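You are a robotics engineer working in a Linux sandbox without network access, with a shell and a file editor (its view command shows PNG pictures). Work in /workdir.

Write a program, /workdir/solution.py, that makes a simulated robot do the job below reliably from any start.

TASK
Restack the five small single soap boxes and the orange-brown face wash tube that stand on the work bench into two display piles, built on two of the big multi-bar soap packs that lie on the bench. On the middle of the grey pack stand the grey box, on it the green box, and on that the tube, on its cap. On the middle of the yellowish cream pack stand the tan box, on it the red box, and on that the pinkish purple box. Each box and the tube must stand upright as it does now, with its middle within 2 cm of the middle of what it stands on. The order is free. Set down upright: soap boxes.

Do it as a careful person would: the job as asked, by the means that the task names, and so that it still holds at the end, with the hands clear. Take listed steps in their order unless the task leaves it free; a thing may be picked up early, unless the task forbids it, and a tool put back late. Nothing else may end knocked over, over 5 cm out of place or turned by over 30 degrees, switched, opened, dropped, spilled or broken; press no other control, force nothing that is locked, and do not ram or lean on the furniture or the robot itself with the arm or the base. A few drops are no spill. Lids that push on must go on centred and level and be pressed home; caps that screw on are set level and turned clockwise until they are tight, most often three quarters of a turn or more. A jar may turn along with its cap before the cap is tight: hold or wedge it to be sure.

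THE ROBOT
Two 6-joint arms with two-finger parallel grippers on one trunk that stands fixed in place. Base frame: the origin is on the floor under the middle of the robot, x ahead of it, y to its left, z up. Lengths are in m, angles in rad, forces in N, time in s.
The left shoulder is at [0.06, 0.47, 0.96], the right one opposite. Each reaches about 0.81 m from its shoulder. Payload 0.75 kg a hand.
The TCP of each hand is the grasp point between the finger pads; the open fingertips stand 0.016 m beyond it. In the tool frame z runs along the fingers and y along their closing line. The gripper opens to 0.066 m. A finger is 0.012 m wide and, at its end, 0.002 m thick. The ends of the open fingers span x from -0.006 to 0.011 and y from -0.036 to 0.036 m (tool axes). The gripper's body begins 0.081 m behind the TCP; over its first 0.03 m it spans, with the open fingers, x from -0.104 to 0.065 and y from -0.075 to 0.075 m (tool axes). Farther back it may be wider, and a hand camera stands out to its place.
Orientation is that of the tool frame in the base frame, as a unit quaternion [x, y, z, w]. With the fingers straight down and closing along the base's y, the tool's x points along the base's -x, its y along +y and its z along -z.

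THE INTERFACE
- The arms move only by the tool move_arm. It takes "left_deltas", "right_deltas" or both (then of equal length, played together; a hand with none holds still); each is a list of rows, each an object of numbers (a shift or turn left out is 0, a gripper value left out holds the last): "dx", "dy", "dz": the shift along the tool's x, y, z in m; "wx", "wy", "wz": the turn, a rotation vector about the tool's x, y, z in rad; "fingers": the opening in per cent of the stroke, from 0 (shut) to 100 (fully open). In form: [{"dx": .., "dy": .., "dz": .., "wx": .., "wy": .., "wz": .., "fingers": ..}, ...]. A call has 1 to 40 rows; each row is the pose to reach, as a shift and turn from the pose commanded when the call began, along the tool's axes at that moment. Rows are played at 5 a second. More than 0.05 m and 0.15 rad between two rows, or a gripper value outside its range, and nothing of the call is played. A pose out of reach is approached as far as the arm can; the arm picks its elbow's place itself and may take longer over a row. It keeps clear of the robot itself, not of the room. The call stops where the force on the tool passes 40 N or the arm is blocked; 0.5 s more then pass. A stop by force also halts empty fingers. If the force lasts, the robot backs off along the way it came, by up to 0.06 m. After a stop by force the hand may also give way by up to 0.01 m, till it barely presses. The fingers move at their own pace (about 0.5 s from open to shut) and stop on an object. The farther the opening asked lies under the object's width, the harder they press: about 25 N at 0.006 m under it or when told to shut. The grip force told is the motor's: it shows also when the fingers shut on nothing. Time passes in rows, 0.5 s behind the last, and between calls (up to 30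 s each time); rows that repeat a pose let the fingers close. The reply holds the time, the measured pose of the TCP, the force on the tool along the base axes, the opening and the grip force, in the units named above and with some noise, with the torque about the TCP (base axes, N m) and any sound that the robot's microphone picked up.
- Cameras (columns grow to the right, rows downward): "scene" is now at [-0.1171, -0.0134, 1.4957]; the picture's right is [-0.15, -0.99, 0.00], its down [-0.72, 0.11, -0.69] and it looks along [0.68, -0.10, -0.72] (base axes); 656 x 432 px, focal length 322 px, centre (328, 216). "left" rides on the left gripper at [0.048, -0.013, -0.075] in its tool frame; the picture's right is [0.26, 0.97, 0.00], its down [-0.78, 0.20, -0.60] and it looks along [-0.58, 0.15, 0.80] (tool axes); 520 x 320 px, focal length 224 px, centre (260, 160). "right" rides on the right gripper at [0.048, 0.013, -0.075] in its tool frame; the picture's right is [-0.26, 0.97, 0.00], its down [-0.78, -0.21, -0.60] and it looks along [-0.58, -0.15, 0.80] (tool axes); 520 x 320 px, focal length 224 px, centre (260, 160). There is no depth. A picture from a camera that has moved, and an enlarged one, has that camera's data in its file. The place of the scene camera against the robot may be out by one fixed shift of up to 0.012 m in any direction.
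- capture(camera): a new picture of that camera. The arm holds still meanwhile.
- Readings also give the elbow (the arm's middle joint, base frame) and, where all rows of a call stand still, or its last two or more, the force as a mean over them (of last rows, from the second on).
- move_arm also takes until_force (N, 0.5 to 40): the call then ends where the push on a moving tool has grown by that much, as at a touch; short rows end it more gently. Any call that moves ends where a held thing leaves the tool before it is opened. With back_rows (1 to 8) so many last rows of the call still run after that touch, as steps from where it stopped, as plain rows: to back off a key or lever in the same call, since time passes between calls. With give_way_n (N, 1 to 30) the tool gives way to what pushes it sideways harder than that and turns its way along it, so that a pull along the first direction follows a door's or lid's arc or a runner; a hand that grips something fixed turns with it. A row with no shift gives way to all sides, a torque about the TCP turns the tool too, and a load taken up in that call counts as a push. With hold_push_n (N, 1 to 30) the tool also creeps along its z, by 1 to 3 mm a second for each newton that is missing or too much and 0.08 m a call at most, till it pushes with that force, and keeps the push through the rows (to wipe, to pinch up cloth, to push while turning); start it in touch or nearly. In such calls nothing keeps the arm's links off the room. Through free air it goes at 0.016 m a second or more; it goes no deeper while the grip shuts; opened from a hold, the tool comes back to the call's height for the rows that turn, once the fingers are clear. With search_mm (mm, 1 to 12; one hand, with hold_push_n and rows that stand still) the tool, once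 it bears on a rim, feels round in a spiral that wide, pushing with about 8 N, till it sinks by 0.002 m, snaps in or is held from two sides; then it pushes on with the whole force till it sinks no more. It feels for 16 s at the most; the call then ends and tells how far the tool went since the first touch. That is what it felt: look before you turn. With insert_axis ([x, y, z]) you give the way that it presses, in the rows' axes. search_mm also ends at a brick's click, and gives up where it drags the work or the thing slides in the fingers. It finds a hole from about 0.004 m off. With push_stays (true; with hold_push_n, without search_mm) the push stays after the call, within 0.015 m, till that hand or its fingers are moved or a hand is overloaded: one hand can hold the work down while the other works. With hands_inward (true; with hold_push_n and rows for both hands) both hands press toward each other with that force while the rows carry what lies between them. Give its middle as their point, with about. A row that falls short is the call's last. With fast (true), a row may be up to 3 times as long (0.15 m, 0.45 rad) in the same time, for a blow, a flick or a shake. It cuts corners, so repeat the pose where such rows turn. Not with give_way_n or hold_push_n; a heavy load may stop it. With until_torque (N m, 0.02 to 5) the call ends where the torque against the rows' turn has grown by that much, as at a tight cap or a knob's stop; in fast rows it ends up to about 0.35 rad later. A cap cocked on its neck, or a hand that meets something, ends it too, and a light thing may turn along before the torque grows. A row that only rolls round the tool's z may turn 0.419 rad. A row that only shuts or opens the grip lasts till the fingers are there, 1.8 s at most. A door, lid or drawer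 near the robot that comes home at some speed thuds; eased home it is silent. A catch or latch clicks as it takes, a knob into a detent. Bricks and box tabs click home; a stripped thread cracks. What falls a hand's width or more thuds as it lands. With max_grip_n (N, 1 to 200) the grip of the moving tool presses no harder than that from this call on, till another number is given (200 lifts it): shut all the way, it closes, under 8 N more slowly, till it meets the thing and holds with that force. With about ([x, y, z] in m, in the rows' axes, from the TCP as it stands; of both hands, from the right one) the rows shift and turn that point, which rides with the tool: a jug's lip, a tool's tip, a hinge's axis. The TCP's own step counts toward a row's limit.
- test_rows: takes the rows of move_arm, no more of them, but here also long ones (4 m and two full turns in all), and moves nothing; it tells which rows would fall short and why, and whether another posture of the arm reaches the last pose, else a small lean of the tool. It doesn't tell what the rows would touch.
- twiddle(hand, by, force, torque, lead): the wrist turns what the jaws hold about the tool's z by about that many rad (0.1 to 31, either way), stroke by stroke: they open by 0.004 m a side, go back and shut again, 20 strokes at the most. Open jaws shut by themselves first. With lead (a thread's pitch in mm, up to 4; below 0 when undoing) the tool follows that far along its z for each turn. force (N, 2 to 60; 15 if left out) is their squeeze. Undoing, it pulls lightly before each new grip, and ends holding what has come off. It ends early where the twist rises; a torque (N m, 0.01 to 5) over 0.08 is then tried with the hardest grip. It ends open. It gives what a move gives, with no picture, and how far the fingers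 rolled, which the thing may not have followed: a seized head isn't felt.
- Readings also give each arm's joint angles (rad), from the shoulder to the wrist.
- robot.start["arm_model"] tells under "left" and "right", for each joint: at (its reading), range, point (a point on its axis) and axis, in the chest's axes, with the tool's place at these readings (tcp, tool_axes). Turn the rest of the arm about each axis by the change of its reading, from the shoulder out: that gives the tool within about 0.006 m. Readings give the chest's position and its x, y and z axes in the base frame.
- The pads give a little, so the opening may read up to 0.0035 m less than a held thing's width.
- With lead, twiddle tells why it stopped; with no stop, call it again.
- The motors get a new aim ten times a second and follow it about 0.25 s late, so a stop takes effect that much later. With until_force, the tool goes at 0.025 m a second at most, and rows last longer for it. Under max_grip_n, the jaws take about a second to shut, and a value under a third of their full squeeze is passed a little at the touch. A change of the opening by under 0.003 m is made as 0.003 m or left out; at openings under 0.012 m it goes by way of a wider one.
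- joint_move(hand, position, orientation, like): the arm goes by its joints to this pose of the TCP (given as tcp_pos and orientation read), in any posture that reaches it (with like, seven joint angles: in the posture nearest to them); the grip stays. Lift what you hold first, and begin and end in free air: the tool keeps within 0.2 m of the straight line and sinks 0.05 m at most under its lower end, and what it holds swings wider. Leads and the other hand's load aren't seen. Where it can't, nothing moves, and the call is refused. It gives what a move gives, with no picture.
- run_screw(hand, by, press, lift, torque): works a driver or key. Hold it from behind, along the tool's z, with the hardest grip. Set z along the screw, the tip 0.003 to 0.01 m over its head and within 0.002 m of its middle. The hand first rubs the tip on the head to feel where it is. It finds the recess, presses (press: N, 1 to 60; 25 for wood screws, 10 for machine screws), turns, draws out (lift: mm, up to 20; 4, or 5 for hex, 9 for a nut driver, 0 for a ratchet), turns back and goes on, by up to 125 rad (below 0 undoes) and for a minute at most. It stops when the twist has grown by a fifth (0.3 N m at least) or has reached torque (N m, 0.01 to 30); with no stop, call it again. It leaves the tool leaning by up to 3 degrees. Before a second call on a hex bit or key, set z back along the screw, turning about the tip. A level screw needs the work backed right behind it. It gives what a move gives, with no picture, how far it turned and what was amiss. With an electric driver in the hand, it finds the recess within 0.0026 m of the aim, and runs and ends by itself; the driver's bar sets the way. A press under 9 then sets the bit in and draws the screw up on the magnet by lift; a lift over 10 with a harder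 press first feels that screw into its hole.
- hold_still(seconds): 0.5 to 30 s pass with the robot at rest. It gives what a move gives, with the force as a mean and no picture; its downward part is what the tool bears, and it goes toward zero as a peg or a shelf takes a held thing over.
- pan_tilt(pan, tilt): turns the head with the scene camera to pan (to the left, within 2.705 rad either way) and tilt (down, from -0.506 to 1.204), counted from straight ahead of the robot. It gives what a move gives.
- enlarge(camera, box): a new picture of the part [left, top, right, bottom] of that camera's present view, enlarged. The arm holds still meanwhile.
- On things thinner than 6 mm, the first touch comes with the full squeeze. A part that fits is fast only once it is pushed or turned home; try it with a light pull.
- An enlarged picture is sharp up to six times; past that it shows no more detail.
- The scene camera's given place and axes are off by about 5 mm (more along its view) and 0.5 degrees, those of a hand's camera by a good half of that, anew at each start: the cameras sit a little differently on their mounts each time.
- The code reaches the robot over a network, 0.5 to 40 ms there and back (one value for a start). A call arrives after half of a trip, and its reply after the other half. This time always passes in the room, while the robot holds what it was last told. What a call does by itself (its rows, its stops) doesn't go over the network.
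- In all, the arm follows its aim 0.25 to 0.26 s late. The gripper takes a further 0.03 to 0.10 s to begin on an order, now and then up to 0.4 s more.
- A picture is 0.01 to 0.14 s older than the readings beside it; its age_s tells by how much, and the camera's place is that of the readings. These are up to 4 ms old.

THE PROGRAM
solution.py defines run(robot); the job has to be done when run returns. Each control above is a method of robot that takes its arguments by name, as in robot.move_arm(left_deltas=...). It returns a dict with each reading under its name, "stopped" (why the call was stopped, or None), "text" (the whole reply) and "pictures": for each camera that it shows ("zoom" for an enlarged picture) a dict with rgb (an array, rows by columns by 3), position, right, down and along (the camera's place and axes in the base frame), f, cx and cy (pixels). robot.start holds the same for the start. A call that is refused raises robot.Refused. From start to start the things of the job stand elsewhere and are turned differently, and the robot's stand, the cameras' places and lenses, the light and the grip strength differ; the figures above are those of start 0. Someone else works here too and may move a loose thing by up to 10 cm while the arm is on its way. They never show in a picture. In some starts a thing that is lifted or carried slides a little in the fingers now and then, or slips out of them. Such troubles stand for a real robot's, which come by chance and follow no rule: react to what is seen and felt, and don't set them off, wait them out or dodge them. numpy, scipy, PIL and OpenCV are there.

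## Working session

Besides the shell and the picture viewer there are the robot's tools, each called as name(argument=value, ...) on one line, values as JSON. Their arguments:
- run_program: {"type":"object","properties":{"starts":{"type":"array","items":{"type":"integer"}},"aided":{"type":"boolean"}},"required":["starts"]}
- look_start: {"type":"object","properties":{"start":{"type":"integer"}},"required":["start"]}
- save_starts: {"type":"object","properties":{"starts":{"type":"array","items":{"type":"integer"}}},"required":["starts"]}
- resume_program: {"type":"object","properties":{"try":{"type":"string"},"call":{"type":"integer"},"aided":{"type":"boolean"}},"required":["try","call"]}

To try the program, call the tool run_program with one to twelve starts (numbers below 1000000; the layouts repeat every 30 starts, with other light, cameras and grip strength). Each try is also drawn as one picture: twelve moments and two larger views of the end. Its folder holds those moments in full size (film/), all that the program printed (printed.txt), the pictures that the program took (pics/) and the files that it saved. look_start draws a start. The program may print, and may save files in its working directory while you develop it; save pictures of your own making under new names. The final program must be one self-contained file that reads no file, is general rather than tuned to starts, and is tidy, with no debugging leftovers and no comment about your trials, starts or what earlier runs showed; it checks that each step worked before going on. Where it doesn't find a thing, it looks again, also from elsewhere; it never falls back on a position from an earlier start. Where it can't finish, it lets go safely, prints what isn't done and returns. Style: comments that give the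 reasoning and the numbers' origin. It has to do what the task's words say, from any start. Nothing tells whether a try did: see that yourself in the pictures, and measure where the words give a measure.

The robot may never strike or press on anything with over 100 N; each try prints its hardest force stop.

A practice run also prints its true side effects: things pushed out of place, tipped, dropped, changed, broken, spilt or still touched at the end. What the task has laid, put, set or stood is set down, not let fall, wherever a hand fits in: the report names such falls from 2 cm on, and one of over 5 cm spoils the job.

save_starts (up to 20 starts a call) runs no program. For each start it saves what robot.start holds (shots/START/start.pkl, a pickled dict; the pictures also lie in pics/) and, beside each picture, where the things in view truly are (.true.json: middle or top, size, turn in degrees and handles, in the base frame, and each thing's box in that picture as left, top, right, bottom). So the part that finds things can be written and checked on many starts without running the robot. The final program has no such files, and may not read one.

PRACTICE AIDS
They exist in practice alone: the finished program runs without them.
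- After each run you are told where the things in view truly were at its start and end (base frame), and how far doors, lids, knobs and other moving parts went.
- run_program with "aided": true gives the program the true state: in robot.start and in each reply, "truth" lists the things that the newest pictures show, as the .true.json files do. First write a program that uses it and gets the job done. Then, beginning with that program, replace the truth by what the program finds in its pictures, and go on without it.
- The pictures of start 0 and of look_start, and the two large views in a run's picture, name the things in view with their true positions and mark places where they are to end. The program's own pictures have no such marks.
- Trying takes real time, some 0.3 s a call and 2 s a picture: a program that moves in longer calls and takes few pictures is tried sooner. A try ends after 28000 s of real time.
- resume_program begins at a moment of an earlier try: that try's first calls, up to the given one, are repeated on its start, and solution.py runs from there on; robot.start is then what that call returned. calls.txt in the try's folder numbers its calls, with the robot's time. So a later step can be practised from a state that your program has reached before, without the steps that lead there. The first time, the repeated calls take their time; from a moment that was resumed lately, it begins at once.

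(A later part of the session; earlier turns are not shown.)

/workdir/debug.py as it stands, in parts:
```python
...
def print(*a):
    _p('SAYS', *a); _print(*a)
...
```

```bash
cd /workdir && python - <<'EOF'
import glob,re,numpy as np
N=0
for f in sorted(glob.glob('runs/0*/trace.txt')):
    if int(f[5:8])<22: continue
    for l in open(f):
        if ' dq ' in l and ('  sight' in l or 'MISS' in l):
            N+=1
            b=re.findall(r'(\S{3,5}?|\S+ x|\S+ k)(-?\d\.\d\d)/(\d+)',l.split('] ',1)[1].split(' dq')[0])
            B=np.array([(float(x[1]),float(x[2])) for x in b]); m=np.average(B[:,0],weights=B[:,1]+.01)
            if 'MISS' not in l and (m<0.66 or B[0,0]<0.7): print(f.split('/')[1],'%.2f'%m,l.split(' dq')[0][:150])
print(N)
EOF
```

```text
022_start95 0.16 217 234.8   sight grey box [-0.1 1.3 1.4|0.1 -0.3 0.0] greyx-0.11/56 greex0.00/0 tubee0.49/6 greyk0.30/95
022_start95 0.62 631 645.3   sight tube [-1.0 -0.2 2.0|0.3 0.3 0.0] tubee0.68/84 greex0.42/18 greyk0.61/83 greyx0.00/0
022_start96 0.65  31  32.4   sight grey box [-1.3 -1.5 -0.7|0.0 -0.1 -0.1] greyx0.81/33 tan x1.22/24 greex0.92/47 creak0.55/82 greyk0.43/103
022_start96 0.65 274 322.2   sight grey box [0.4 -0.5 -0.6|0.2 -0.1 0.1] greyx1.00/33 tan x0.54/57 greex0.73/33 tubee0.04/14
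022_start96 0.57 326 384.2   sight green box [-0.0 -0.5 -0.6|-0.1 -0.1 0.0] greex1.14/33 creak0.47/172 greyk0.50/69 greyx0.64/27
022_start96 0.39 380 436.4   sight tan box [0.9 -0.3 -0.1|-0.2 0.2 -0.0] tan x0.95/55 greex0.67/5 tubee0.03/87 greyk0.38/22 greyx0.17/4
022_start97 0.29 219 240.7   sight grey box [3.1 -3.0 0.0|0.1 -0.2 -0.0] greyx0.35/57 red x0.45/23 purpx-0.08/3 tan x0.09/32
022_start97 0.62 632 671.6   sight tube [-0.3 2.0 -0.7|0.1 -0.1 0.2] tubee0.63/109 greex0.69/12 greyk-0.17/0 greyx0.59/80
022_start97 0.64 663 700.7   sight tube [0.3 0.1 -1.0|0.0 0.2 0.1] tubee0.68/109 greyk-0.07/2 greyx0.61/80
022_start97 0.63 702 738.1   sight tube [1.4 0.8 0.5|0.0 0.4 0.0] tubee0.71/109 greyk0.01/12 greyx0.62/56
023_start100 0.60  49  66.2   sight tube [-0.7 0.4 0.2|-0.2 -0.1 -0.1] tubee0.83/109 greex1.17/28 greyk0.35/158 greyx0.59/53
023_start101 0.61  30  32.4   sight green box [-1.0 0.5 -0.6|0.1 -0.0 0.1] greex1.22/33 tubee0.97/10 creak0.34/119 greyk0.62/35 greyx0.76/57
023_start92 0.59 222 236.1   sight green box [-0.9 3.4 0.6|-0.3 -0.1 0.2] greex1.16/33 tubee0.59/15 greyk-0.05/38 greyx0.82/24
023_start93 0.63 107 111.0   sight grey box [0.0 -1.3 -1.1|-0.1 0.0 -0.0] greyx0.90/33 tan x0.91/52 creak0.53/175 greyk0.41/26
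023_start97 0.60 294 284.3   sight purple box [1.5 -0.5 -1.2|0.1 0.1 0.0] purpx1.24/33 red x0.83/24 tan x1.01/23 creak0.30/118
024_start93 0.64 108 111.7   sight grey box [-0.2 -1.4 -1.4|-0.1 0.1 0.0] greyx0.89/33 tan x0.94/48 creak0.54/175 greyk0.47/23
025_start104 0.62 113 112.6   sight green box [0.6 -0.1 0.7|-0.1 0.1 0.1] greex1.18/33 greyk0.38/95 greyx0.83/24
025_start122 0.64  50  54.4   sight tan box [2.3 -0.4 1.4|0.2 -0.2 0.1] tan x1.23/33 creak0.59/62 greyk0.24/42 greyx0.62/2
026_start127 0.59  79  90.9   sight tan box [-0.2 -0.3 0.0|0.0 -0.1 0.0] tan x1.23/33 creak0.69/60 greyk0.32/117 greyx0.75/33
026_start127 0.58 215 216.3   sight purple box [1.6 -0.1 -0.3|-0.0 0.0 -0.1] purpx1.24/33 red x0.54/24 tan x1.09/23 creak0.33/133
026_start130 0.56 369 357.4   sight purple box [0.4 0.0 -0.0|0.1 0.2 0.1] purpx1.17/57 red x0.89/22 tan x0.49/55 creak0.19/102
026_start130 0.62 424 409.6   sight tube [0.7 -0.3 -1.3|0.1 0.0 0.1] tubee0.87/109 greex1.01/24 greyk0.24/104 greyx0.76/23
027_start141 0.59  45  38.2   sight green box [-1.4 2.6 -0.6|0.2 -0.1 -0.1] greex1.08/38 tubee1.14/26 greyk0.37/151 greyx0.00/0
027_start144 0.60 211 212.9   sight purple box [0.9 -0.7 0.1|-0.1 -0.3 0.1] purpx1.26/33 red x0.62/38 tan x1.00/23 creak0.36/129
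032_start171 0.60  45  40.2   sight green box [-1.1 1.3 -2.7|0.5 0.3 0.1] greex0.74/82 tubee1.03/35 greyk0.15/58 greyx0.00/0
032_start171 0.52  67  74.3   sight grey box [-0.2 -0.0 -0.4|0.1 -0.1 -0.0] greyx0.95/33 tan x0.89/57 creak0.31/147 greyk0.45/63
033_start141 0.63  44  46.4   sight green box [-0.8 1.7 -0.8|0.2 0.0 -0.1] greex1.08/39 tubee1.12/24 greyk0.44/151 greyx0.00/0
033_start141 0.65  55  63.2   sight tan box [0.9 -0.5 -0.5|-0.1 -0.0 0.0] tan x0.95/90 creak0.78/162 greyk0.32/145 greyx0.00/0
033_start141 0.62  65  82.7   sight grey box [-0.0 -0.2 -0.7|0.1 -0.1 0.0] greyx0.91/33 tan x1.06/52 creak0.46/147 greyk0.51/72
033_start171 0.61  45  45.5   sight green box [-1.1 0.5 -3.0|0.5 0.4 0.1] greex0.76/82 tubee1.02/36 greyk0.15/58 greyx0.00/0
033_start171 0.52  67  81.3   sight grey box [-0.3 -0.1 -0.5|0.1 -0.1 -0.0] greyx0.94/33 tan x0.90/57 creak0.29/147 greyk0.49/63
034_start177 0.64 271 299.8   sight green box [0.3 -0.6 -0.1|-0.1 0.0 0.0] greex1.20/33 red x1.02/80 tan x0.67/80 creak0.26/107 greyk0.45/90 greyx0.86/27
034_start178 0.32 398 422.8   sight tube [1.5 -0.7 1.3|-0.1 -0.3 0.1] tubee0.78/109 greex-0.06/81 greyk-0.07/25 greyx-0.15/18
034_start179 0.61 188 189.6   sight green box [1.1 0.5 -1.1|0.1 -0.0 -0.0] greex1.18/33 tan x0.60/44 creak0.35/36 greyk0.39/47 greyx0.66/24
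035_start14 0.56 337 386.3   sight red box [3.9 -3.9 -2.0|0.4 0.6 0.4] red x0.81/57 tan x0.20/25 creak0.57/41 greyk0.05/12 greyx0.00/0
035_start14 0.13 455 559.7   sight red box [7.9 -13.8 -9.7|2.9 2.2 -0.6] red x0.12/22 tan x0.16/7 greyk0.00/0
035_start14 0.51 617 749.7   sight red box [-4.6 5.1 5.2|-1.3 -1.5 -0.1] red x0.53/57 tan x0.30/51 greyk0.47/91 greyx0.84/38
035_start3 0.65 111 132.8   sight green box [-0.3 0.1 0.1|-0.0 -0.1 -0.1] greex1.15/33 tan x0.32/2 creak0.61/137 greyk0.54/83 greyx0.65/7
036_start14 0.62 261 293.1   sight green box [1.9 1.5 1.9|-0.1 0.1 -0.0] greex1.14/33 greyk0.39/92 greyx0.79/24
036_start22 0.59 163 197.3   sight grey box [-0.3 -0.4 -0.3|-0.0 -0.3 0.0] greyx0.75/90 tan x0.00/0 creak0.52/172 greyk0.57/84
037_start14 0.64 125 164.7   sight green box [0.9 0.4 0.8|-0.2 -0.1 -0.0] greex1.13/33 greyk0.43/123 greyx0.81/57
037_start14 0.60 330 347.8   sight tan box [-0.6 0.1 0.0|0.0 0.1 0.1] tan x1.15/33 greex0.68/40 creak0.92/75 greyk0.32/155 greyx0.58/63
037_start22 0.60 250 298.6   sight grey box [-0.7 0.5 -0.0|-0.0 -0.3 0.1] greyx1.01/24 greex1.17/22 creak0.48/178 greyk0.59/81
038_start14 0.59 195 251.3   sight green box [1.4 1.3 1.1|-0.2 0.5 -0.0] greex1.14/33 greyk0.33/99 greyx0.90/24
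039_start11 0.58  42  45.6   sight green box [-0.5 0.6 -0.7|0.2 -0.0 0.1] greex1.20/33 tubee0.95/11 creak0.28/117 greyk0.64/40 greyx0.74/57
039_start14 0.59 121 145.8   sight green box [1.9 1.3 1.9|-0.2 0.1 0.0] greex1.14/33 greyk0.35/101 greyx0.87/23
040_start14 0.64 200 230.5   sight grey box [0.2 0.2 1.4|-0.1 -0.2 -0.1] greyx0.97/33 creak0.70/78 greyk0.47/86
040_start3 0.66 127 172.4   sight tan box [0.1 -0.3 -0.0|0.0 -0.0 0.0] tan x1.16/33 creak0.57/26 greyk0.47/70 greyx0.65/90
041_start1 0.65  49  68.3   sight red box [-2.1 0.1 -0.7|0.2 -0.1 -0.0] red x1.30/33 tan x1.05/54 creak0.66/135 greyk0.29/119
041_start1 0.65 276 372.6   sight red box [0.5 0.1 -0.2|-0.0 0.3 0.1] red x1.30/48 tan x1.08/56 tubee0.01/0 creak0.47/72 greyk0.32/128
041_start1 0.66 392 495.7   sight grey box [0.8 0.3 -0.1|0.1 -0.0 -0.2] greyx0.73/57 greex0.61/15 greyk0.60/55
041_start13 0.85 365 585.3   sight grey box [0.1 -1.4 1.7|0.5 -0.4 0.6] greyx0.57/81 red x0.98/34 creak0.99/133
041_start19 0.54 599 745.4   sight grey box [0.8 -1.0 0.8|-0.2 0.5 0.1] greyx0.77/24 red x0.00/0 purpx1.02/11 tan x0.00/0 greex1.17/24 tubee-0.04/40 creak0.00/0 greyk0
041_start19 0.66 650 801.2   sight grey box [1.3 -0.1 1.3|-0.3 0.1 0.2] greyx0.92/66 red x0.00/0 purpx1.05/11 tan x0.00/0 greex1.15/24 tubee-0.06/36 creak0.00/0 greyk0
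041_start19 0.63 701 855.8   sight grey box [0.7 -0.1 0.3|-0.2 0.2 0.1] greyx0.93/67 red x0.00/0 purpx1.05/9 tan x0.00/0 greex1.16/24 tubee-0.06/40 creak0.00/0 greyk0.
041_start19 0.63 752 914.4   sight grey box [0.2 -0.6 0.1|-0.2 0.3 0.1] greyx0.94/64 red x0.00/0 purpx1.00/10 tan x0.00/0 greex1.14/24 tubee-0.04/40 creak0.00/0 greyk0
041_start19 0.65 803 972.7   sight grey box [0.5 -0.9 0.4|-0.2 0.3 -0.0] greyx0.91/68 red x0.00/0 purpx1.01/10 tan x0.00/0 greex1.16/24 tubee-0.04/38 creak0.00/0 greyk
041_start6 0.62  31  43.8   sight grey box [-1.1 -1.6 -0.4|0.0 0.0 -0.2] greyx0.68/33 tan x1.10/24 greex0.84/46 creak0.50/80 greyk0.49/109
041_start6 0.63 106 148.2   sight grey box [0.4 0.1 -0.4|-0.0 -0.1 -0.1] greyx0.93/57 greex0.92/64 creak0.48/175 greyk0.50/73
041_start6 0.54 700 989.4   sight green box [1.0 -0.4 -0.1|-0.1 -0.1 0.1] greex1.18/33 red x0.72/35 tan x0.72/24 creak0.39/113 greyk0.40/106 greyx-0.03/1
042_start1 0.60 109 134.7   sight grey box [-0.1 -1.1 -0.1|0.3 0.3 0.4] greyx0.95/33 greex0.74/5 tubee0.45/80
042_start1 0.64 242 303.1   sight green box [0.6 -0.6 -0.6|0.1 -0.3 -0.1] greex1.18/50 greyk0.18/39 greyx0.52/81
042_start1 0.65 376 424.8   sight purple box [-0.1 0.1 -0.6|0.1 0.2 0.2] purpx1.26/33 red x0.97/16 tan x0.97/23 creak0.23/76
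042_start12 0.36 104 129.7   sight grey box [-0.0 -0.5 -0.9|0.1 0.1 0.2] greyx-0.22/33 greex0.25/26 tubee0.52/109 greyk0.41/79
042_start12 0.69 381 425.5   sight tube [0.4 0.0 2.4|0.4 0.5 0.3] tubee0.68/91 greyk0.77/18
042_start21 0.61  34  44.4   sight green box [0.7 -0.5 -2.7|0.5 0.6 -0.1] greex0.78/66 tubee1.03/31 greyk0.18/57 greyx0.00/0
042_start21 0.66  45  61.9   sight tan box [2.3 0.9 -0.7|0.0 0.3 0.1] tan x0.99/90 creak0.82/160 greyk0.28/148 greyx0.00/0
042_start21 0.52 113 138.6   sight grey box [0.1 -0.2 -0.3|0.1 0.0 -0.0] greyx0.91/33 tan x0.93/56 creak0.29/146 greyk0.51/76
042_start28 0.49  32  44.0   sight grey box [0.3 -0.2 -0.6|-0.8 -0.8 0.3] greyx0.95/33 creak0.16/147 greyk0.76/125
042_start28 0.48  48  68.8   sight red box [9.2 -15.6 6.3|-1.2 0.0 -2.2] red x0.48/33 tan x0.18/12 creak0.52/105
042_start28 0.43  53  82.4   sight tube [5.9 -5.4 4.6|-0.2 0.2 -0.2] tubee0.53/109 greex0.14/18 greyk0.30/47
042_start28 0.21 225 287.7   sight green box [1.3 -0.9 0.8|-0.0 -0.3 0.1] greex0.69/33 tan x0.27/24 tubee1.05/9 creak0.14/36 greyk0.04/85 greyx0.09/59
042_start28 0.50 459 533.2   sight tube [1.2 -2.5 2.2|-0.2 0.1 0.3] tubee0.48/91 greex1.05/23 greyk0.14/38 greyx0.66/23
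042_start28 0.66 560 642.1   sight grey box [0.9 -0.5 -0.4|0.1 0.5 0.5] greyx0.74/24 red x0.00/0 purpx0.02/0 tan x0.67/4 greex1.11/24 creak0.49/8 greyk0.36/38
042_start28 0.20 610 704.3   sight grey box [0.1 1.4 -1.9|0.2 0.8 0.8] greyx0.10/26 red x-0.43/0 purpx0.45/5 tan x-0.05/0 greex0.43/28 creak0.08/0 greyk0.09/50
042_start28 0.20 710 827.2   sight grey box [0.1 1.2 -2.5|0.3 0.9 0.7] greyx0.05/24 red x-0.45/0 purpx0.43/5 tan x0.23/1 greex0.54/25 creak-0.35/3 greyk0.10/48
042_start28 0.20 761 887.6   sight grey box [0.4 2.1 -2.3|0.3 0.8 0.9] greyx0.21/28 red x-0.41/0 purpx0.47/5 tan x0.00/0 greex0.41/31 creak-0.26/2 greyk0.06/53
042_start28 0.20 811 948.8   sight grey box [0.1 1.4 -2.3|0.3 0.9 0.8] greyx0.10/26 red x-0.45/0 purpx0.40/5 tan x0.03/0 greex0.50/28 creak0.00/0 greyk0.08/53
1291
```

```bash
cd /workdir && wc -l src/*.py && cat build.sh && cat src/30_things.py
```

```text
   184 src/10_geometry.py
   119 src/20_pictures.py
   509 src/30_things.py
   258 src/35_scene.py
    48 src/40_arm.py
   195 src/42_motion.py
   208 src/50_planning.py
   306 src/60_handling.py
   337 src/70_job.py
  2164 total
#!/bin/bash
# build.sh final | build.sh FLAGS
cd /workdir
python - "$1" <<'P'
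import sys,glob
parts=[open(f).read().strip('\n') for f in sorted(glob.glob('src/[0-9]*.py'))]
s='\n\n\n'.join(parts)+'\n'
if sys.argv[1]!='final': s+=open('debug.py').read()+'_FLAGS = %r\n'%sys.argv[1]
compile(s,'solution.py','exec');open('solution.py','w').write(s);print(len(s.splitlines()),'lines')
P
# ---------------------------------------------------------------- things, and how they are seen

PRINT_SCALES = (0.002, 0.0009)          # the patterns repeat every 10 mm, letters are 1 mm strokes
SKIN_STEP = 0.0016                      # the print is kept at points this far apart
UNSEEN = 0.25                           # a hidden edge scores as much as a line drawn at random
REFUTED, CONFIRMED, CERTAIN = 0.3, 0.47, 0.75    # degrees of evidence


class Thing:
    """One of the job's things: its form, its colours, where it is and the print seen on it."""

    def __init__(self, name, size, shape, *colours):
        self.name, self.size, self.shape, self.colours = name, np.array(size), shape, np.array(colours)
        self.is_box, self.is_pack, self.is_tube = (name.endswith(kind) for kind in ("box", "pack", "tube"))
        # Its axes as it stands upright, and in the ways it may be laid: a box on either end or
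        # flat, the tube on either side, where it slopes 5 degrees onto its crimp.
        quarters = [(0, 1, 0), (1, 0, 0)] * self.is_box + [(1.06, 0, 0)] * self.is_tube
        self.rests = [[np.eye(3)]] + [list(turn(np.outer([1, -1], axis) * np.pi / 2)) for axis in quarters]
        # How it may be found. The tube rolls onto a corner of its crimp, or has one end on something.
        self.lies = [rests[0] for rests in self.rests]
        if self.is_tube:
            self.lies[1:] = [turn([slope, 0, 0]) @ turn(roll * UP)
                             for slope, roll in ((1.66, 0.23), (1.66, -0.23), (1.38, 0), (1.15, 0), (1.9, 0))]
        self.pose = self.last = None
        self.alarms = 0         # how often it seemed gone, and was not
        self.way_up_known = True
        self.spots, self.spot_normals = shape.surface(0.011)
        self.skin, self.skin_normals = shape.surface(SKIN_STEP)
        self.print = np.zeros((len(self.skin), len(PRINT_SCALES)), np.float32)
        self.sharpness = np.zeros(len(self.skin))       # 0 where the print is not yet known

    @property
    def position(self):
        return self.pose[:3, 3]

    def lose(self):
        """It is no longer known where it is, only where it was last."""
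        if self.pose is not None:
            self.pose, self.last, self.alarms = None, self.pose, 0

    def mistrust(self):
        """If it was found anew, that may have been a mistake: forget the place and the print."""
        if self.last is not None:
            self.lose()
            self.sharpness[:] = 0

    def turn_over(self):
        """Its top is what was taken for its bottom."""
        self.pose = self.pose @ frame((0, 0, 0), turn([0, np.pi, 0]))
        self.sharpness[:] = 0


def job_things():
    """Sizes in m. Colours (lightness, redness, yellowness against the bench top) are the
    medians of a face that looks up, of one that looks sideways and of the tube's cap. The drawn
    outlines are a little smaller than the things: boxes have eased edges, packs lie in clear film."""
    box = (0.09, 0.037, 0.064), cuboid(0.0895, 0.0364, 0.0634)
    things = [
        Thing("red box", *box, (-0.26, 0.29, 0.25), (-0.79, 0.37, 0.29)),
        Thing("purple box", *box, (-0.16, 0.17, -0.04), (-0.65, 0.23, -0.02)),
        Thing("tan box", *box, (-0.17, 0.12, 0.23), (-0.59, 0.10, 0.25)),
        Thing("green box", *box, (-0.06, -0.03, 0.17), (-0.51, -0.01, 0.19)),
        Thing("tube", (0.064, 0.044, 0.17), tube_shape(),
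              (-0.34, 0.24, 0.28), (-0.82, 0.39, 0.45), (-1.3, 0.18, 0.17)),
        Thing("cream pack", (0.081, 0.138, 0.056), cuboid(0.078, 0.134, 0.055),
              (-0.19, 0.02, 0.10), (-0.48, 0.04, 0.17)),
        Thing("grey pack", (0.072, 0.132, 0.059), cuboid(0.069, 0.128, 0.058),
              (-0.20, 0.0, -0.02), (-0.50, 0.0, 0.0)),
        Thing("grey box", *box, (-0.03, -0.03, -0.02), (-0.68, -0.01, -0.01)),
    ]
    return {thing.name: thing for thing in things}


def distances(view, others):
    """A picture of how far off the nearest of the others is; 9 m where there is none."""
    image = np.full(view.size[::-1], 9, np.float32)
    for other, where in sorted(others, key=lambda pair: -norm(pair[1][:3, 3] - view.eye)):
        if ((apply(where, other.shape.corners) - view.eye) @ view.pose[:3, 2]).min() > 0.01:
            cv2.fillConvexPoly(image, silhouette(view, other, where), norm(where[:3, 3] - view.eye))
    return image


def unhidden(view, pose, others):
    """A picture that is 1 where neither the robot nor a nearer thing is in the way."""
    return view.clear * (distances(view, others) > norm(pose[:3, 3] - view.eye) - 1e-5)


def distance_to(thing, pose, points):
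    """Signed distance from the points to the thing; the tube counts as a stack of rounded slabs."""
    local = (points - pose[:3, 3]) @ pose[:3, :3]
    half, rounding = thing.size / 2, np.zeros(1)
    if thing.is_tube:
        a, b = (np.interp(local[..., 2] + half[2], TUBE_SECTIONS[:, 0], TUBE_SECTIONS[:, k]) for k in (1, 2))
        half, rounding = np.stack([a - b, 0 * b, b * 0 + half[2] - b], -1), b
    beyond = np.abs(local) - half
    return norm(np.maximum(beyond, 0)) + np.minimum(beyond.max(-1), 0) - rounding


def silhouette(view, thing, pose):
    return view.hull(apply(pose, thing.shape.corners))


def facing(view, pose, points, normals):
    """Cosine between the faces' normals and the way to the camera."""
    return (unit(view.eye - apply(pose, points)) * (normals @ np.swapaxes(pose[..., :3, :3], -1, -2))).sum(-1)


def likeness(features, colour):
    """0 to 1: how well features agree with a colour. The bare bench is as pale as
    some of the things, but those are printed all over."""
    vivid = np.hypot(*colour[1:])
    off = ((features[..., 0] - colour[0]) / 0.25) ** 2
    # Light thrown back by the bench washes vivid colours out more or less, but leaves their hue.
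    along, tolerance = unit(colour[1:]), 0.028 + 0.17 * vivid
    change = features[..., 1:3] - colour[1:]
    off += (change @ along / (tolerance + 0.25 * vivid ** 2)) ** 2
    off += (change @ [along[1], -along[0]] / tolerance) ** 2
    return np.exp(-off / 2) * np.clip((features[..., 3] - 0.015) / 0.025 + (vivid > 0.3), 0, 1)


def likeness_maps(view, thing, scale):
    """Pictures of the likeness to each of the thing's colours, and last to any of them."""
    if thing.name not in view.cache:
        maps = [likeness(view.features(scale), colour) for colour in thing.colours]
        maps = np.dstack(maps + [np.max(maps, axis=0)]).astype(np.float32)
        view.cache[thing.name] = np.where(view.clear[..., None] > 0, maps, np.float32(0.3))
    return view.cache[thing.name]


def colour_score(view, thing, poses, scale, depth):
    """For each pose, the share of the thing's faces that shows its colours. depth is the picture
    of the other things' distances: their colours are no sign of a thing behind them."""
    maps, scores = likeness_maps(view, thing, scale), []
    for some in np.array_split(poses, len(poses) // 500 + 1):
        pixels = view.project(apply(some, thing.spots))
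        weight = np.maximum(facing(view, some, thing.spots, thing.spot_normals), 0)
        sideways = some[:, 2, :3] @ thing.spot_normals.T < 0.7
        colour = np.where(thing.is_tube & (thing.spots[:, 2] < CAP - thing.size[2] / 2), 2, sideways)
        value = np.take_along_axis(sample(maps, pixels), colour[..., None], -1)[..., 0]
        seen = view.holds(pixels) & (sample(depth, pixels) > norm(some[:, None, :3, 3] - view.eye))
        scores.append((np.where(seen, value, 0.2) * weight).sum(1) / weight.sum(1))
    return np.concatenate(scores)


def edge_points(view, thing, pose, step):
    """Points on the thing's seen edges, their pixels, the ways along and (outward) across
    the edges in the picture, and which of them are outline."""
    points, ways, outline = thing.shape.edges(pose, view.eye, step)
    pixels = view.project(apply(pose, points))
    along = unit(view.project(apply(pose, points + 1e-4 * ways)) - pixels)
    across = along[:, ::-1] * [1, -1]
    across *= np.where(((pixels - pixels.mean(0)) * across).sum(1, keepdims=True) < 0, -1, 1)
    return points, pixels, along, across, outline


def outline_score(view, thing, pose, poses, width, scale, free=None):
    """For each of the poses near pose: how much of its edges the picture shows within width,
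    and how much more of the thing's colours lie just inside its outline than outside."""
    points, _, along, across, outline = edge_points(view, thing, pose, 0.005)
    near = view.scale(pose[:3, 3])
    reach = max(width * near, 0.8)
    image = view.blurred(0.6 * reach)
    pixels = view.project(apply(poses, points))
    # A true edge keeps its sign over some millimetres; the print's little steps do not.
    step = contrast(sum(sample(image, pixels + k * near * along + reach * across)
                        - sample(image, pixels + k * near * along - reach * across)
                        for k in (-0.003, 0, 0.003)) / 3)
    seen = view.holds(pixels) * sample(view.clear if free is None else free, pixels)
    edges = (seen * step / (step + 0.2) + (1 - seen) * UNSEEN).mean(-1)
    alike = likeness_maps(view, thing, scale)[..., -1].copy()
    rim, out = pixels[:, outline], near * across[outline]
    drop = seen[:, outline] * (sample(alike, rim - 0.005 * out) - sample(alike, rim + 0.008 * out))
    return edges + 0.5 * drop.mean(-1)


def known_print(view, thing, pose, stride=1):
    """Indices of the learnt skin points that face the camera."""
    known = np.flatnonzero(thing.sharpness > 0)[::stride]
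    return known[facing(view, pose, thing.skin[known], thing.skin_normals[known]) > 0.25]


def print_score(view, thing, pose, poses, level, free=None):
    """For each of the poses near pose, the correlation of the learnt print with the
    picture and the area of print (m^2) that it rests on."""
    known = known_print(view, thing, pose, 3)
    image = view.detail(PRINT_SCALES[level] * view.scale(pose[:3, 3]))
    pixels = view.project(apply(poses, thing.skin[known]))
    seen = view.holds(pixels) * sample(view.clear if free is None else free, pixels)
    value, learnt = sample(image, pixels), thing.print[known, level]
    power = np.sqrt((seen * value ** 2).sum(-1) * (seen * learnt ** 2).sum(-1))
    # The 5 keeps a few points from agreeing by chance.
    return (seen * value * learnt).sum(-1) / (power + 5), seen.sum(-1) * 3 * SKIN_STEP ** 2


def trust(area):
    """0 to 1: the weight of so much print. A box's end, 24 cm^2, earns 0.7."""
    return area / (area + 1e-3)


def learn_print(view, thing, pose, others):
    """Keep the print of those parts of the thing that this view shows best so far."""
    pixels = view.project(apply(pose, thing.skin))
    scale = view.scale(pose[:3, 3])
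    free = cv2.erode(unhidden(view, pose, others), square(2 * int(0.002 * scale) + 1))
    cosine = facing(view, pose, thing.skin, thing.skin_normals)
    sharpness = cosine * scale * ((cosine > 0.25) & view.holds(pixels) & (sample(free, pixels) > 0.99))
    better = sharpness > 1.6 * thing.sharpness      # learning it anew each time would let it drift
    if better.any():
        for level, size in enumerate(PRINT_SCALES):
            thing.print[better, level] = sample(view.detail(size * scale), pixels[better])
        thing.sharpness[better] = sharpness[better]


def misfit(view, thing, pose, others, reach):
    """A function that tells how badly a pose within reach of this one explains the picture:
    the gaps from the thing's edges to the picture's, and the differences of the print."""
    scale, free = view.scale(pose[:3, 3]), unhidden(view, pose, others)
    points, pixels, along, across, _ = edge_points(view, thing, pose, 0.003)
    seen = view.holds(pixels) & (sample(free, pixels) > 0.99)
    points, pixels, along, across = points[seen], pixels[seen], along[seen], across[seen]
    radius = max(2, int(round(reach * scale)))
    offsets = np.arange(-radius - 2, radius + 3)
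    lines = pixels[:, None] + offsets[:, None] * across[:, None]
    profile = np.mean([sample(view.blurred(0.7), lines + k * scale * along[:, None])
                       for k in span(0.0012, 0.0006)], axis=0)
    strength, offsets = contrast(profile[:, 2:] - profile[:, :-2]), offsets[1:-1]
    best = (strength * np.exp(-0.5 * (offsets / radius) ** 2))[:, 1:-1].argmax(1) + 1
    before, peak, after = (strength[np.arange(len(best)), best + k] for k in (-1, 0, 1))
    fraction = np.clip(0.5 * (before - after) / np.minimum(before - 2 * peak + after, -1e-6), -1, 1)
    found = pixels + (offsets[best] + fraction)[:, None] * across
    weight = peak / (peak + 0.1) / (0.4 + 0.3 * radius)

    level = 0 if reach > 0.002 else 1
    known = known_print(view, thing, pose, 2)
    pixels = view.project(apply(pose, thing.skin[known]))
    known = known[view.holds(pixels) & (sample(free, pixels) > 0.99)]
    image = view.detail(PRINT_SCALES[level] * scale) if len(known) else view.clear
    skin, learnt = thing.skin[known], thing.print[known, level]

    def residuals(trial):
        gaps = ((view.project(apply(trial, points)) - found) * across).sum(1) * weight
        prints = smooth_sample(image, view.project(apply(trial, skin))) - learnt
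        return np.r_[0.5 * gaps / np.sqrt(1 + np.abs(gaps)), 0.3 * prints]   # far gaps count little
    return residuals


def smooth_sample(image, pixels):
    """As sample, but free of its 1/32 pixel steps, so that it can be differentiated."""
    return map_coordinates(image, pixels[:, ::-1].T, order=1, mode="nearest")


def fit(sights, poses_of, spread, start=None, reaches=(0.003, 0.0015, 0.001)):
    """The parameters that best explain the sights, a list of (view, thing, others).
    poses_of gives a pose for each sight; spread is how far from zero a parameter may be expected."""
    values = np.zeros(len(spread)) if start is None else start
    for reach in reaches:
        terms = [misfit(view, thing, pose, others, reach)
                 for (view, thing, others), pose in zip(sights, poses_of(values))]

        def residuals(change):
            trial = values + change
            misfits = [term(pose) for term, pose in zip(terms, poses_of(trial))]
            return np.concatenate(misfits + [trial / spread])

        values = values + least_squares(residuals, 0 * spread, x_scale=spread, max_nfev=8, ftol=1e-3).x
    return values


def doubt(shift, angle):
    """The spread of a step that may be off by so much along and about each axis."""
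    return np.r_[[shift] * 3, [angle] * 3]


def peaks(scores, places, count, apart):
    """Indices of the best scores whose places lie apart from each other."""
    chosen, scores = [], scores.astype(float)
    while len(chosen) < count and np.isfinite(scores.max()):
        chosen.append(scores.argmax())
        scores[norm(places - places[chosen[-1]]) < apart] = -np.inf
    return chosen


def slide(values):
    """The step of a thing that moves by x, y and yaw on a level face."""
    values = np.asarray(values, float)
    return np.concatenate([values[..., :2], np.zeros(values.shape[:-1] + (3,)), values[..., 2:]], -1)


def rest_height(thing, axes):
    """How far the thing's middle is over its lowest point."""
    return -(thing.shape.corners @ axes[2]).min()


def on_bench(thing):
    return thing.position[2] - rest_height(thing, thing.pose[:3, :3]) < BENCH_Z + 0.012


def home_in(view, thing, pose, known, scale, stages):
    """Shift and turn the pose on its level face to the best score for outline and colours, and
    return both. Each stage gives the reach and step of the shifts, then those of the turns."""
    free, depth = unhidden(view, pose, known), distances(view, known)
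    for shift, step, yaw, yaw_step in stages:
        trials = []
        for turned in nudge(pose, slide(grid([0], [0], span(yaw, yaw_step)))):
            near = nudge(turned, slide(grid(span(shift, step), span(shift, step), [0])))
            scores = outline_score(view, thing, turned, near, 0.0006 * (1 + 1000 * step), scale, free)
            trials.append((scores.max(), near[scores.argmax()]))
        scores, best = map(np.array, zip(*trials))
        scores = scores + 0.5 * colour_score(view, thing, best, scale, depth)
        pose = best[scores.argmax()]
    return scores.max(), pose


def search(view, thing, rest, places, known):
    """Likely poses of the thing at any of the places, lying as rest has it: (score, pose), best
    first. known are the other things with their poses: it cannot be where they are."""
    places = places + rest_height(thing, rest) * UP
    for other, where in known:
        places = places[distance_to(other, where, places) > 0.012]
    if not len(places):
        return []
    scale, depth, pixels = view.scale(places.mean(0)), distances(view, known), view.project(places)
    alike = likeness_maps(view, thing, scale)[..., -1]
    alike = np.where(sample(depth, pixels) > norm(places - view.eye),
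                     *(sample(blur(image, 0.012 * scale), pixels) for image in (alike, alike * (depth > 8))))
    places = places[alike >= max(np.sort(alike)[-2000:][0], 0.4 * alike.max())]
    poses = nudge(frame((0, 0, 0), rest), np.c_[np.repeat(places, 12, 0), np.zeros((12 * len(places), 2)),
                                                np.tile(np.arange(12) * np.pi / 6, len(places))])
    two_ended = thing.is_tube and rest[2, 2] < 0.9      # else half a turn leaves its outline the same
    if not two_ended:
        poses = poses.reshape(-1, 12, 4, 4)[:, :6].reshape(-1, 4, 4)
    stages = [(0.02, 0.004, np.pi if two_ended else np.pi / 2, np.pi / 18),
              (0.006, 0.002, 0.2, 0.05), (0.002, 0.001, 0.04, 0.02)]
    results = [home_in(view, thing, poses[index], known, scale, stages)
               for index in peaks(colour_score(view, thing, poses, scale, depth), poses[:, :3, 3], 5, 0.04)]
    return sorted(results, key=lambda result: -result[0])


def evidence(view, thing, pose, others):
    """How well the picture bears the pose out, and how much of the thing (m^2) it shows.
    A true pose gives the print a correlation of 0.5 to 0.9, a false one under 0.3; a crisp
    outline adds to that. The tube is mostly plain, so there the outline has the first word."""
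    free, scale = unhidden(view, pose, others), view.scale(pose[:3, 3])
    pixels = edge_points(view, thing, pose, 0.005)[1]
    share = (view.holds(pixels) * sample(free, pixels)).mean()
    outline = outline_score(view, thing, pose, pose[None], 0.001, scale, free)[0]
    outline = (outline - UNSEEN * (1 - share)) / max(share, 0.3)
    (match,), (area,) = print_score(view, thing, pose, pose[None], 1, free)
    if thing.is_tube:
        return outline + 0.6 * (match - 0.55) * trust(area), share ** 3 * thing.size[0] * thing.size[2]
    return match + max(0.0, outline - 0.55), area


def track(view, thing, guess, reach, others, spread, about=None):
    """The thing's pose, sought up to reach to either side of the guess as the camera sees it.
    spread is the doubt in the guess (shifts, and turns about that point), for what the
    picture leaves open."""
    about = guess[:3, 3] if about is None else about
    distance = norm(guess[:3, 3] - view.eye)
    ray = (guess[:3, 3] - view.eye) / distance
    side = unit(np.cross(ray, view.pose[:3, 1]))
    swings = np.array([side, np.cross(ray, side)]) / distance
    scale, free = view.scale(guess[:3, 3]), unhidden(view, guess, others)

    def around(pose, shift, step, width, level=0):
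        turns = grid(span(shift, step), span(shift, step)) @ swings
        poses = nudge(pose, np.c_[0 * turns, turns], view.eye)
        match, area = print_score(view, thing, pose, poses, level, free)
        return poses, outline_score(view, thing, pose, poses, width, scale, free) + match * trust(area)

    poses, scores = around(guess, reach, 0.0025, 0.003)
    scores += 0.5 * colour_score(view, thing, poses, scale, distances(view, others))
    scores -= 0.1 * ((poses[:, :3, 3] - guess[:3, 3]) ** 2).sum(1) / reach ** 2
    depths = [0] if distance > 0.5 or reach < 0.01 else span(0.012, 0.012)   # from afar depth hardly shows
    found = []
    for index in peaks(scores, poses[:, :3, 3], 3, 0.008):
        trials = []
        for depth, roll in grid(depths, span(0.06, 0.06)):
            near, values = around(nudge(poses[index], np.r_[depth * ray, roll * ray]), 0.003, 0.0015, 0.002)
            trials.append((values.max(), near[values.argmax()]))
        start = difference(guess, max(trials, key=lambda trial: trial[0])[1], about)
        step = fit([(view, thing, others)], lambda step: [nudge(guess, step, about)], spread, start)
        pose = nudge(guess, step, about)
        found.append((around(pose, 0, 1, 0.001, 1)[1][0], pose))
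        belief, area = evidence(view, thing, pose, others)
        if belief > CERTAIN and area > 2e-3:
            break
    return max(found, key=lambda result: result[0])[1]


def settle_on_level(view, thing, pose, others):
    """The pose refined by shifts and turns on the level face that the thing is on.
    A tube that lies there may also slope and roll."""
    loose = 0.1 if thing.is_tube and tilt(pose) > 0.5 else 1e-4

    def poses_of(step):
        moved = nudge(pose, slide(step[:3])) @ frame((0, 0, 0), turn([step[3], 0, step[4]]))
        rise = rest_height(thing, moved[:3, :3]) - rest_height(thing, pose[:3, :3])
        return [shifted(moved, rise * UP)]

    return poses_of(fit([(view, thing, others)], poses_of, np.array([0.01, 0.01, 0.1, loose, loose])))[0]


def verify(view, thing, others):
    """The evidence that the thing is where it was, the area shown and its exact pose."""
    def judged(pose):
        return (*evidence(view, thing, pose, others), pose)

    # With its top hidden, the fit may slide onto the edge of what hides it.
    belief, area, pose = max(judged(thing.pose), judged(settle_on_level(view, thing, thing.pose, others)),
                             key=lambda result: result[0])
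    # Print that is off by a whole period (10 mm on a box, a 27 mm bar in a pack) still gives
    # up to 0.8. It is found out by a place nearby that does better.
    if REFUTED < belief < 0.85 and area > 1.5e-3:
        stages = [(0.032, 0.004, 0.3, 0.1), (0.004, 0.002, 0.08, 0.04)]
        rival = home_in(view, thing, pose, others, view.scale(thing.position), stages)[1]
        rival_belief, rival_area, _ = judged(settle_on_level(view, thing, rival, others))
        if rival_belief > max(belief + 0.1, CONFIRMED) and rival_area > 1.5e-3:
            belief = 0.0
    return belief, area, pose


def way_up(view, box, others):
    """Above 0 if the box's z points to its top, below 0 if to its bottom, 0 if that can't be
    seen. Top and bottom look alike, but each large face has a white label or bar code that
    covers the band 15 mm below its middle, and not the band 15 mm above."""
    side = unit(view.eye - box.position) @ box.pose[:3, 1]
    band = grid(span(0.019, 0.0005), [np.sign(side) * box.shape.half[1]], 0.0154 + span(0.0012, 0.0006))
    pixels = view.project(apply(box.pose, np.array([band * [1, 1, -1], band])))
    seen = view.holds(pixels) * sample(unhidden(view, box.pose, others), pixels)
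    if abs(side) < 0.2 or seen.mean() < 0.9:
        return 0.0
    light, red, yellow = np.moveaxis(sample(view.blurred(0.0004 * view.scale(box.position)), pixels), -1, 0)
    white = light - 2 * np.hypot(red, yellow)
    below, above = np.percentile(white, 90, axis=1) + 0.5 * white.mean(1)   # the bars darken the mean
    return below - above


def recognise(view, thing, pose, others):
    """The score and the exact pose of a thing that a wider picture suggests at pose. Its outline
    fits several ways round; the print that fits best adds to the score, while faces that were
    never seen count neither for nor against."""
    scale, free = view.scale(pose[:3, 3]), unhidden(view, pose, others)
    pose = home_in(view, thing, pose, others, scale, [(0.008, 0.002, 0.12, 0.04)])[1]
    halves = [(0, 0, 0), (0, 0, np.pi)] + [(np.pi, 0, 0), (0, np.pi, 0)] * thing.is_box
    results = []
    for half in halves if thing.sharpness.any() else halves[:1]:
        way = settle_on_level(view, thing, pose @ frame((0, 0, 0), turn(half)), others)
        (match,), (area,) = print_score(view, thing, way, way[None], 1, free)
        score = home_in(view, thing, way, others, scale, [(0, 0.0007, 0, 1)])[0]
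        # The tube's outline may fit as well if it slopes, but then it needs something to lean on.
        gaps = [distance_to(other, where, apply(way, thing.spots)).min() for other, where in others]
        afloat = 0.15 < abs(way[2, 2]) < 0.9 and abs(min(gaps, default=1)) > 0.005
        results.append((score + (match - 0.3) * trust(area / 3) - 0.15 * afloat, way))
    return max(results, key=lambda result: result[0])


def track_in_hand(looks, thing, hand, held):
    """Find a thing that was at held in the hand, and may have slid and turned since. Each of the
    looks is a view and what else stands in it; each gets the evidence, the area shown and a pose.
    They judge each place together: a camera that sees only a patch of a repeating print
    can't tell a slide by a whole period from none."""
    # The pads centre the thing and square it up, except that the tube may spin on its narrow sides.
    axis = np.abs(held[1, :3]).argmax()
    spin = 0.5 * (thing.is_tube and axis == 0)
    square_up = np.cross(held[:3, axis], [0, np.sign(held[1, axis]), 0]) * (spin == 0)
    before = hand @ nudge(held, np.r_[0, -held[1, 3], 0, square_up])

    def spun(pose, angle):
        return pose @ frame((0, 0, 0), turn(angle * UP))

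    def scan(view, others, pose, shifts, swings, spins, width):
        scale, free = view.scale(hand[:3, 3]), unhidden(view, pose, others)
        poses, scores = [], []
        for swing, angle in grid(swings, spins):
            turned = nudge(spun(pose, angle), np.r_[0, 0, 0, swing * hand[:3, 1]], hand[:3, 3])
            poses.append(nudge(turned, np.c_[shifts, 0 * shifts]))
            scores.append(outline_score(view, thing, turned, poses[-1], width, scale, free)
                          + print_score(view, thing, turned, poses[-1], 0, free)[0])
        poses = np.concatenate(poses)
        return poses[peaks(np.concatenate(scores), poses[:, :3, 3], 3, 0.008)]

    def refine(view, others, pose):
        sway = 0.003 if norm(view.eye - hand[:3, 3]) < 0.2 else 0.0002     # from afar, the pads know better
        shifts = grid(span(0.004, 0.002), span(sway, 0.0015), span(0.004, 0.002)) @ hand[:3, :3].T
        pose = scan(view, others, pose, shifts, span(0.05, 0.025), span(spin, 0.125), 0.0015)[0]
        local = np.linalg.inv(hand) @ pose

        def poses_of(step):
            return [hand @ spun(nudge(local, step[:6]), step[6])]

        pose, = poses_of(fit([(view, thing, others)], poses_of,
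                             np.array([0.003, sway, 0.003, 0.003, 0.05, 0.003, 0.001 + spin / 5])))
        return (*evidence(view, thing, pose, others), pose)

    def support(results):
        return sum(max(belief - REFUTED, 0) * trust(3 * area) for belief, area, _ in results)

    found = [[refine(*look, before) for look in looks]]
    sure = CERTAIN if thing.is_tube else 1.0        # print that is off by a period gets near to this
    if support(found[0]) < 0.2 or any(belief < sure and area > 5e-4 for belief, area, _ in found[0]):
        # It slides downward, at most until it leaves the fingertips, or up where it is set on something.
        aside = unit(np.cross(hand[:3, 1], UP))
        down = np.cross(hand[:3, 1], aside)
        shifts = grid(span(0.015, 0.0025), np.arange(-0.02, 0.056, 0.0025)) @ [aside, down]
        for look in looks:
            for pose in scan(*look, before, shifts, span(0.7, 0.07), span(0.7 * spin, 0.35), 0.0025):
                found.append([refine(*look, pose) for look in looks])
    return max(found, key=support)
```

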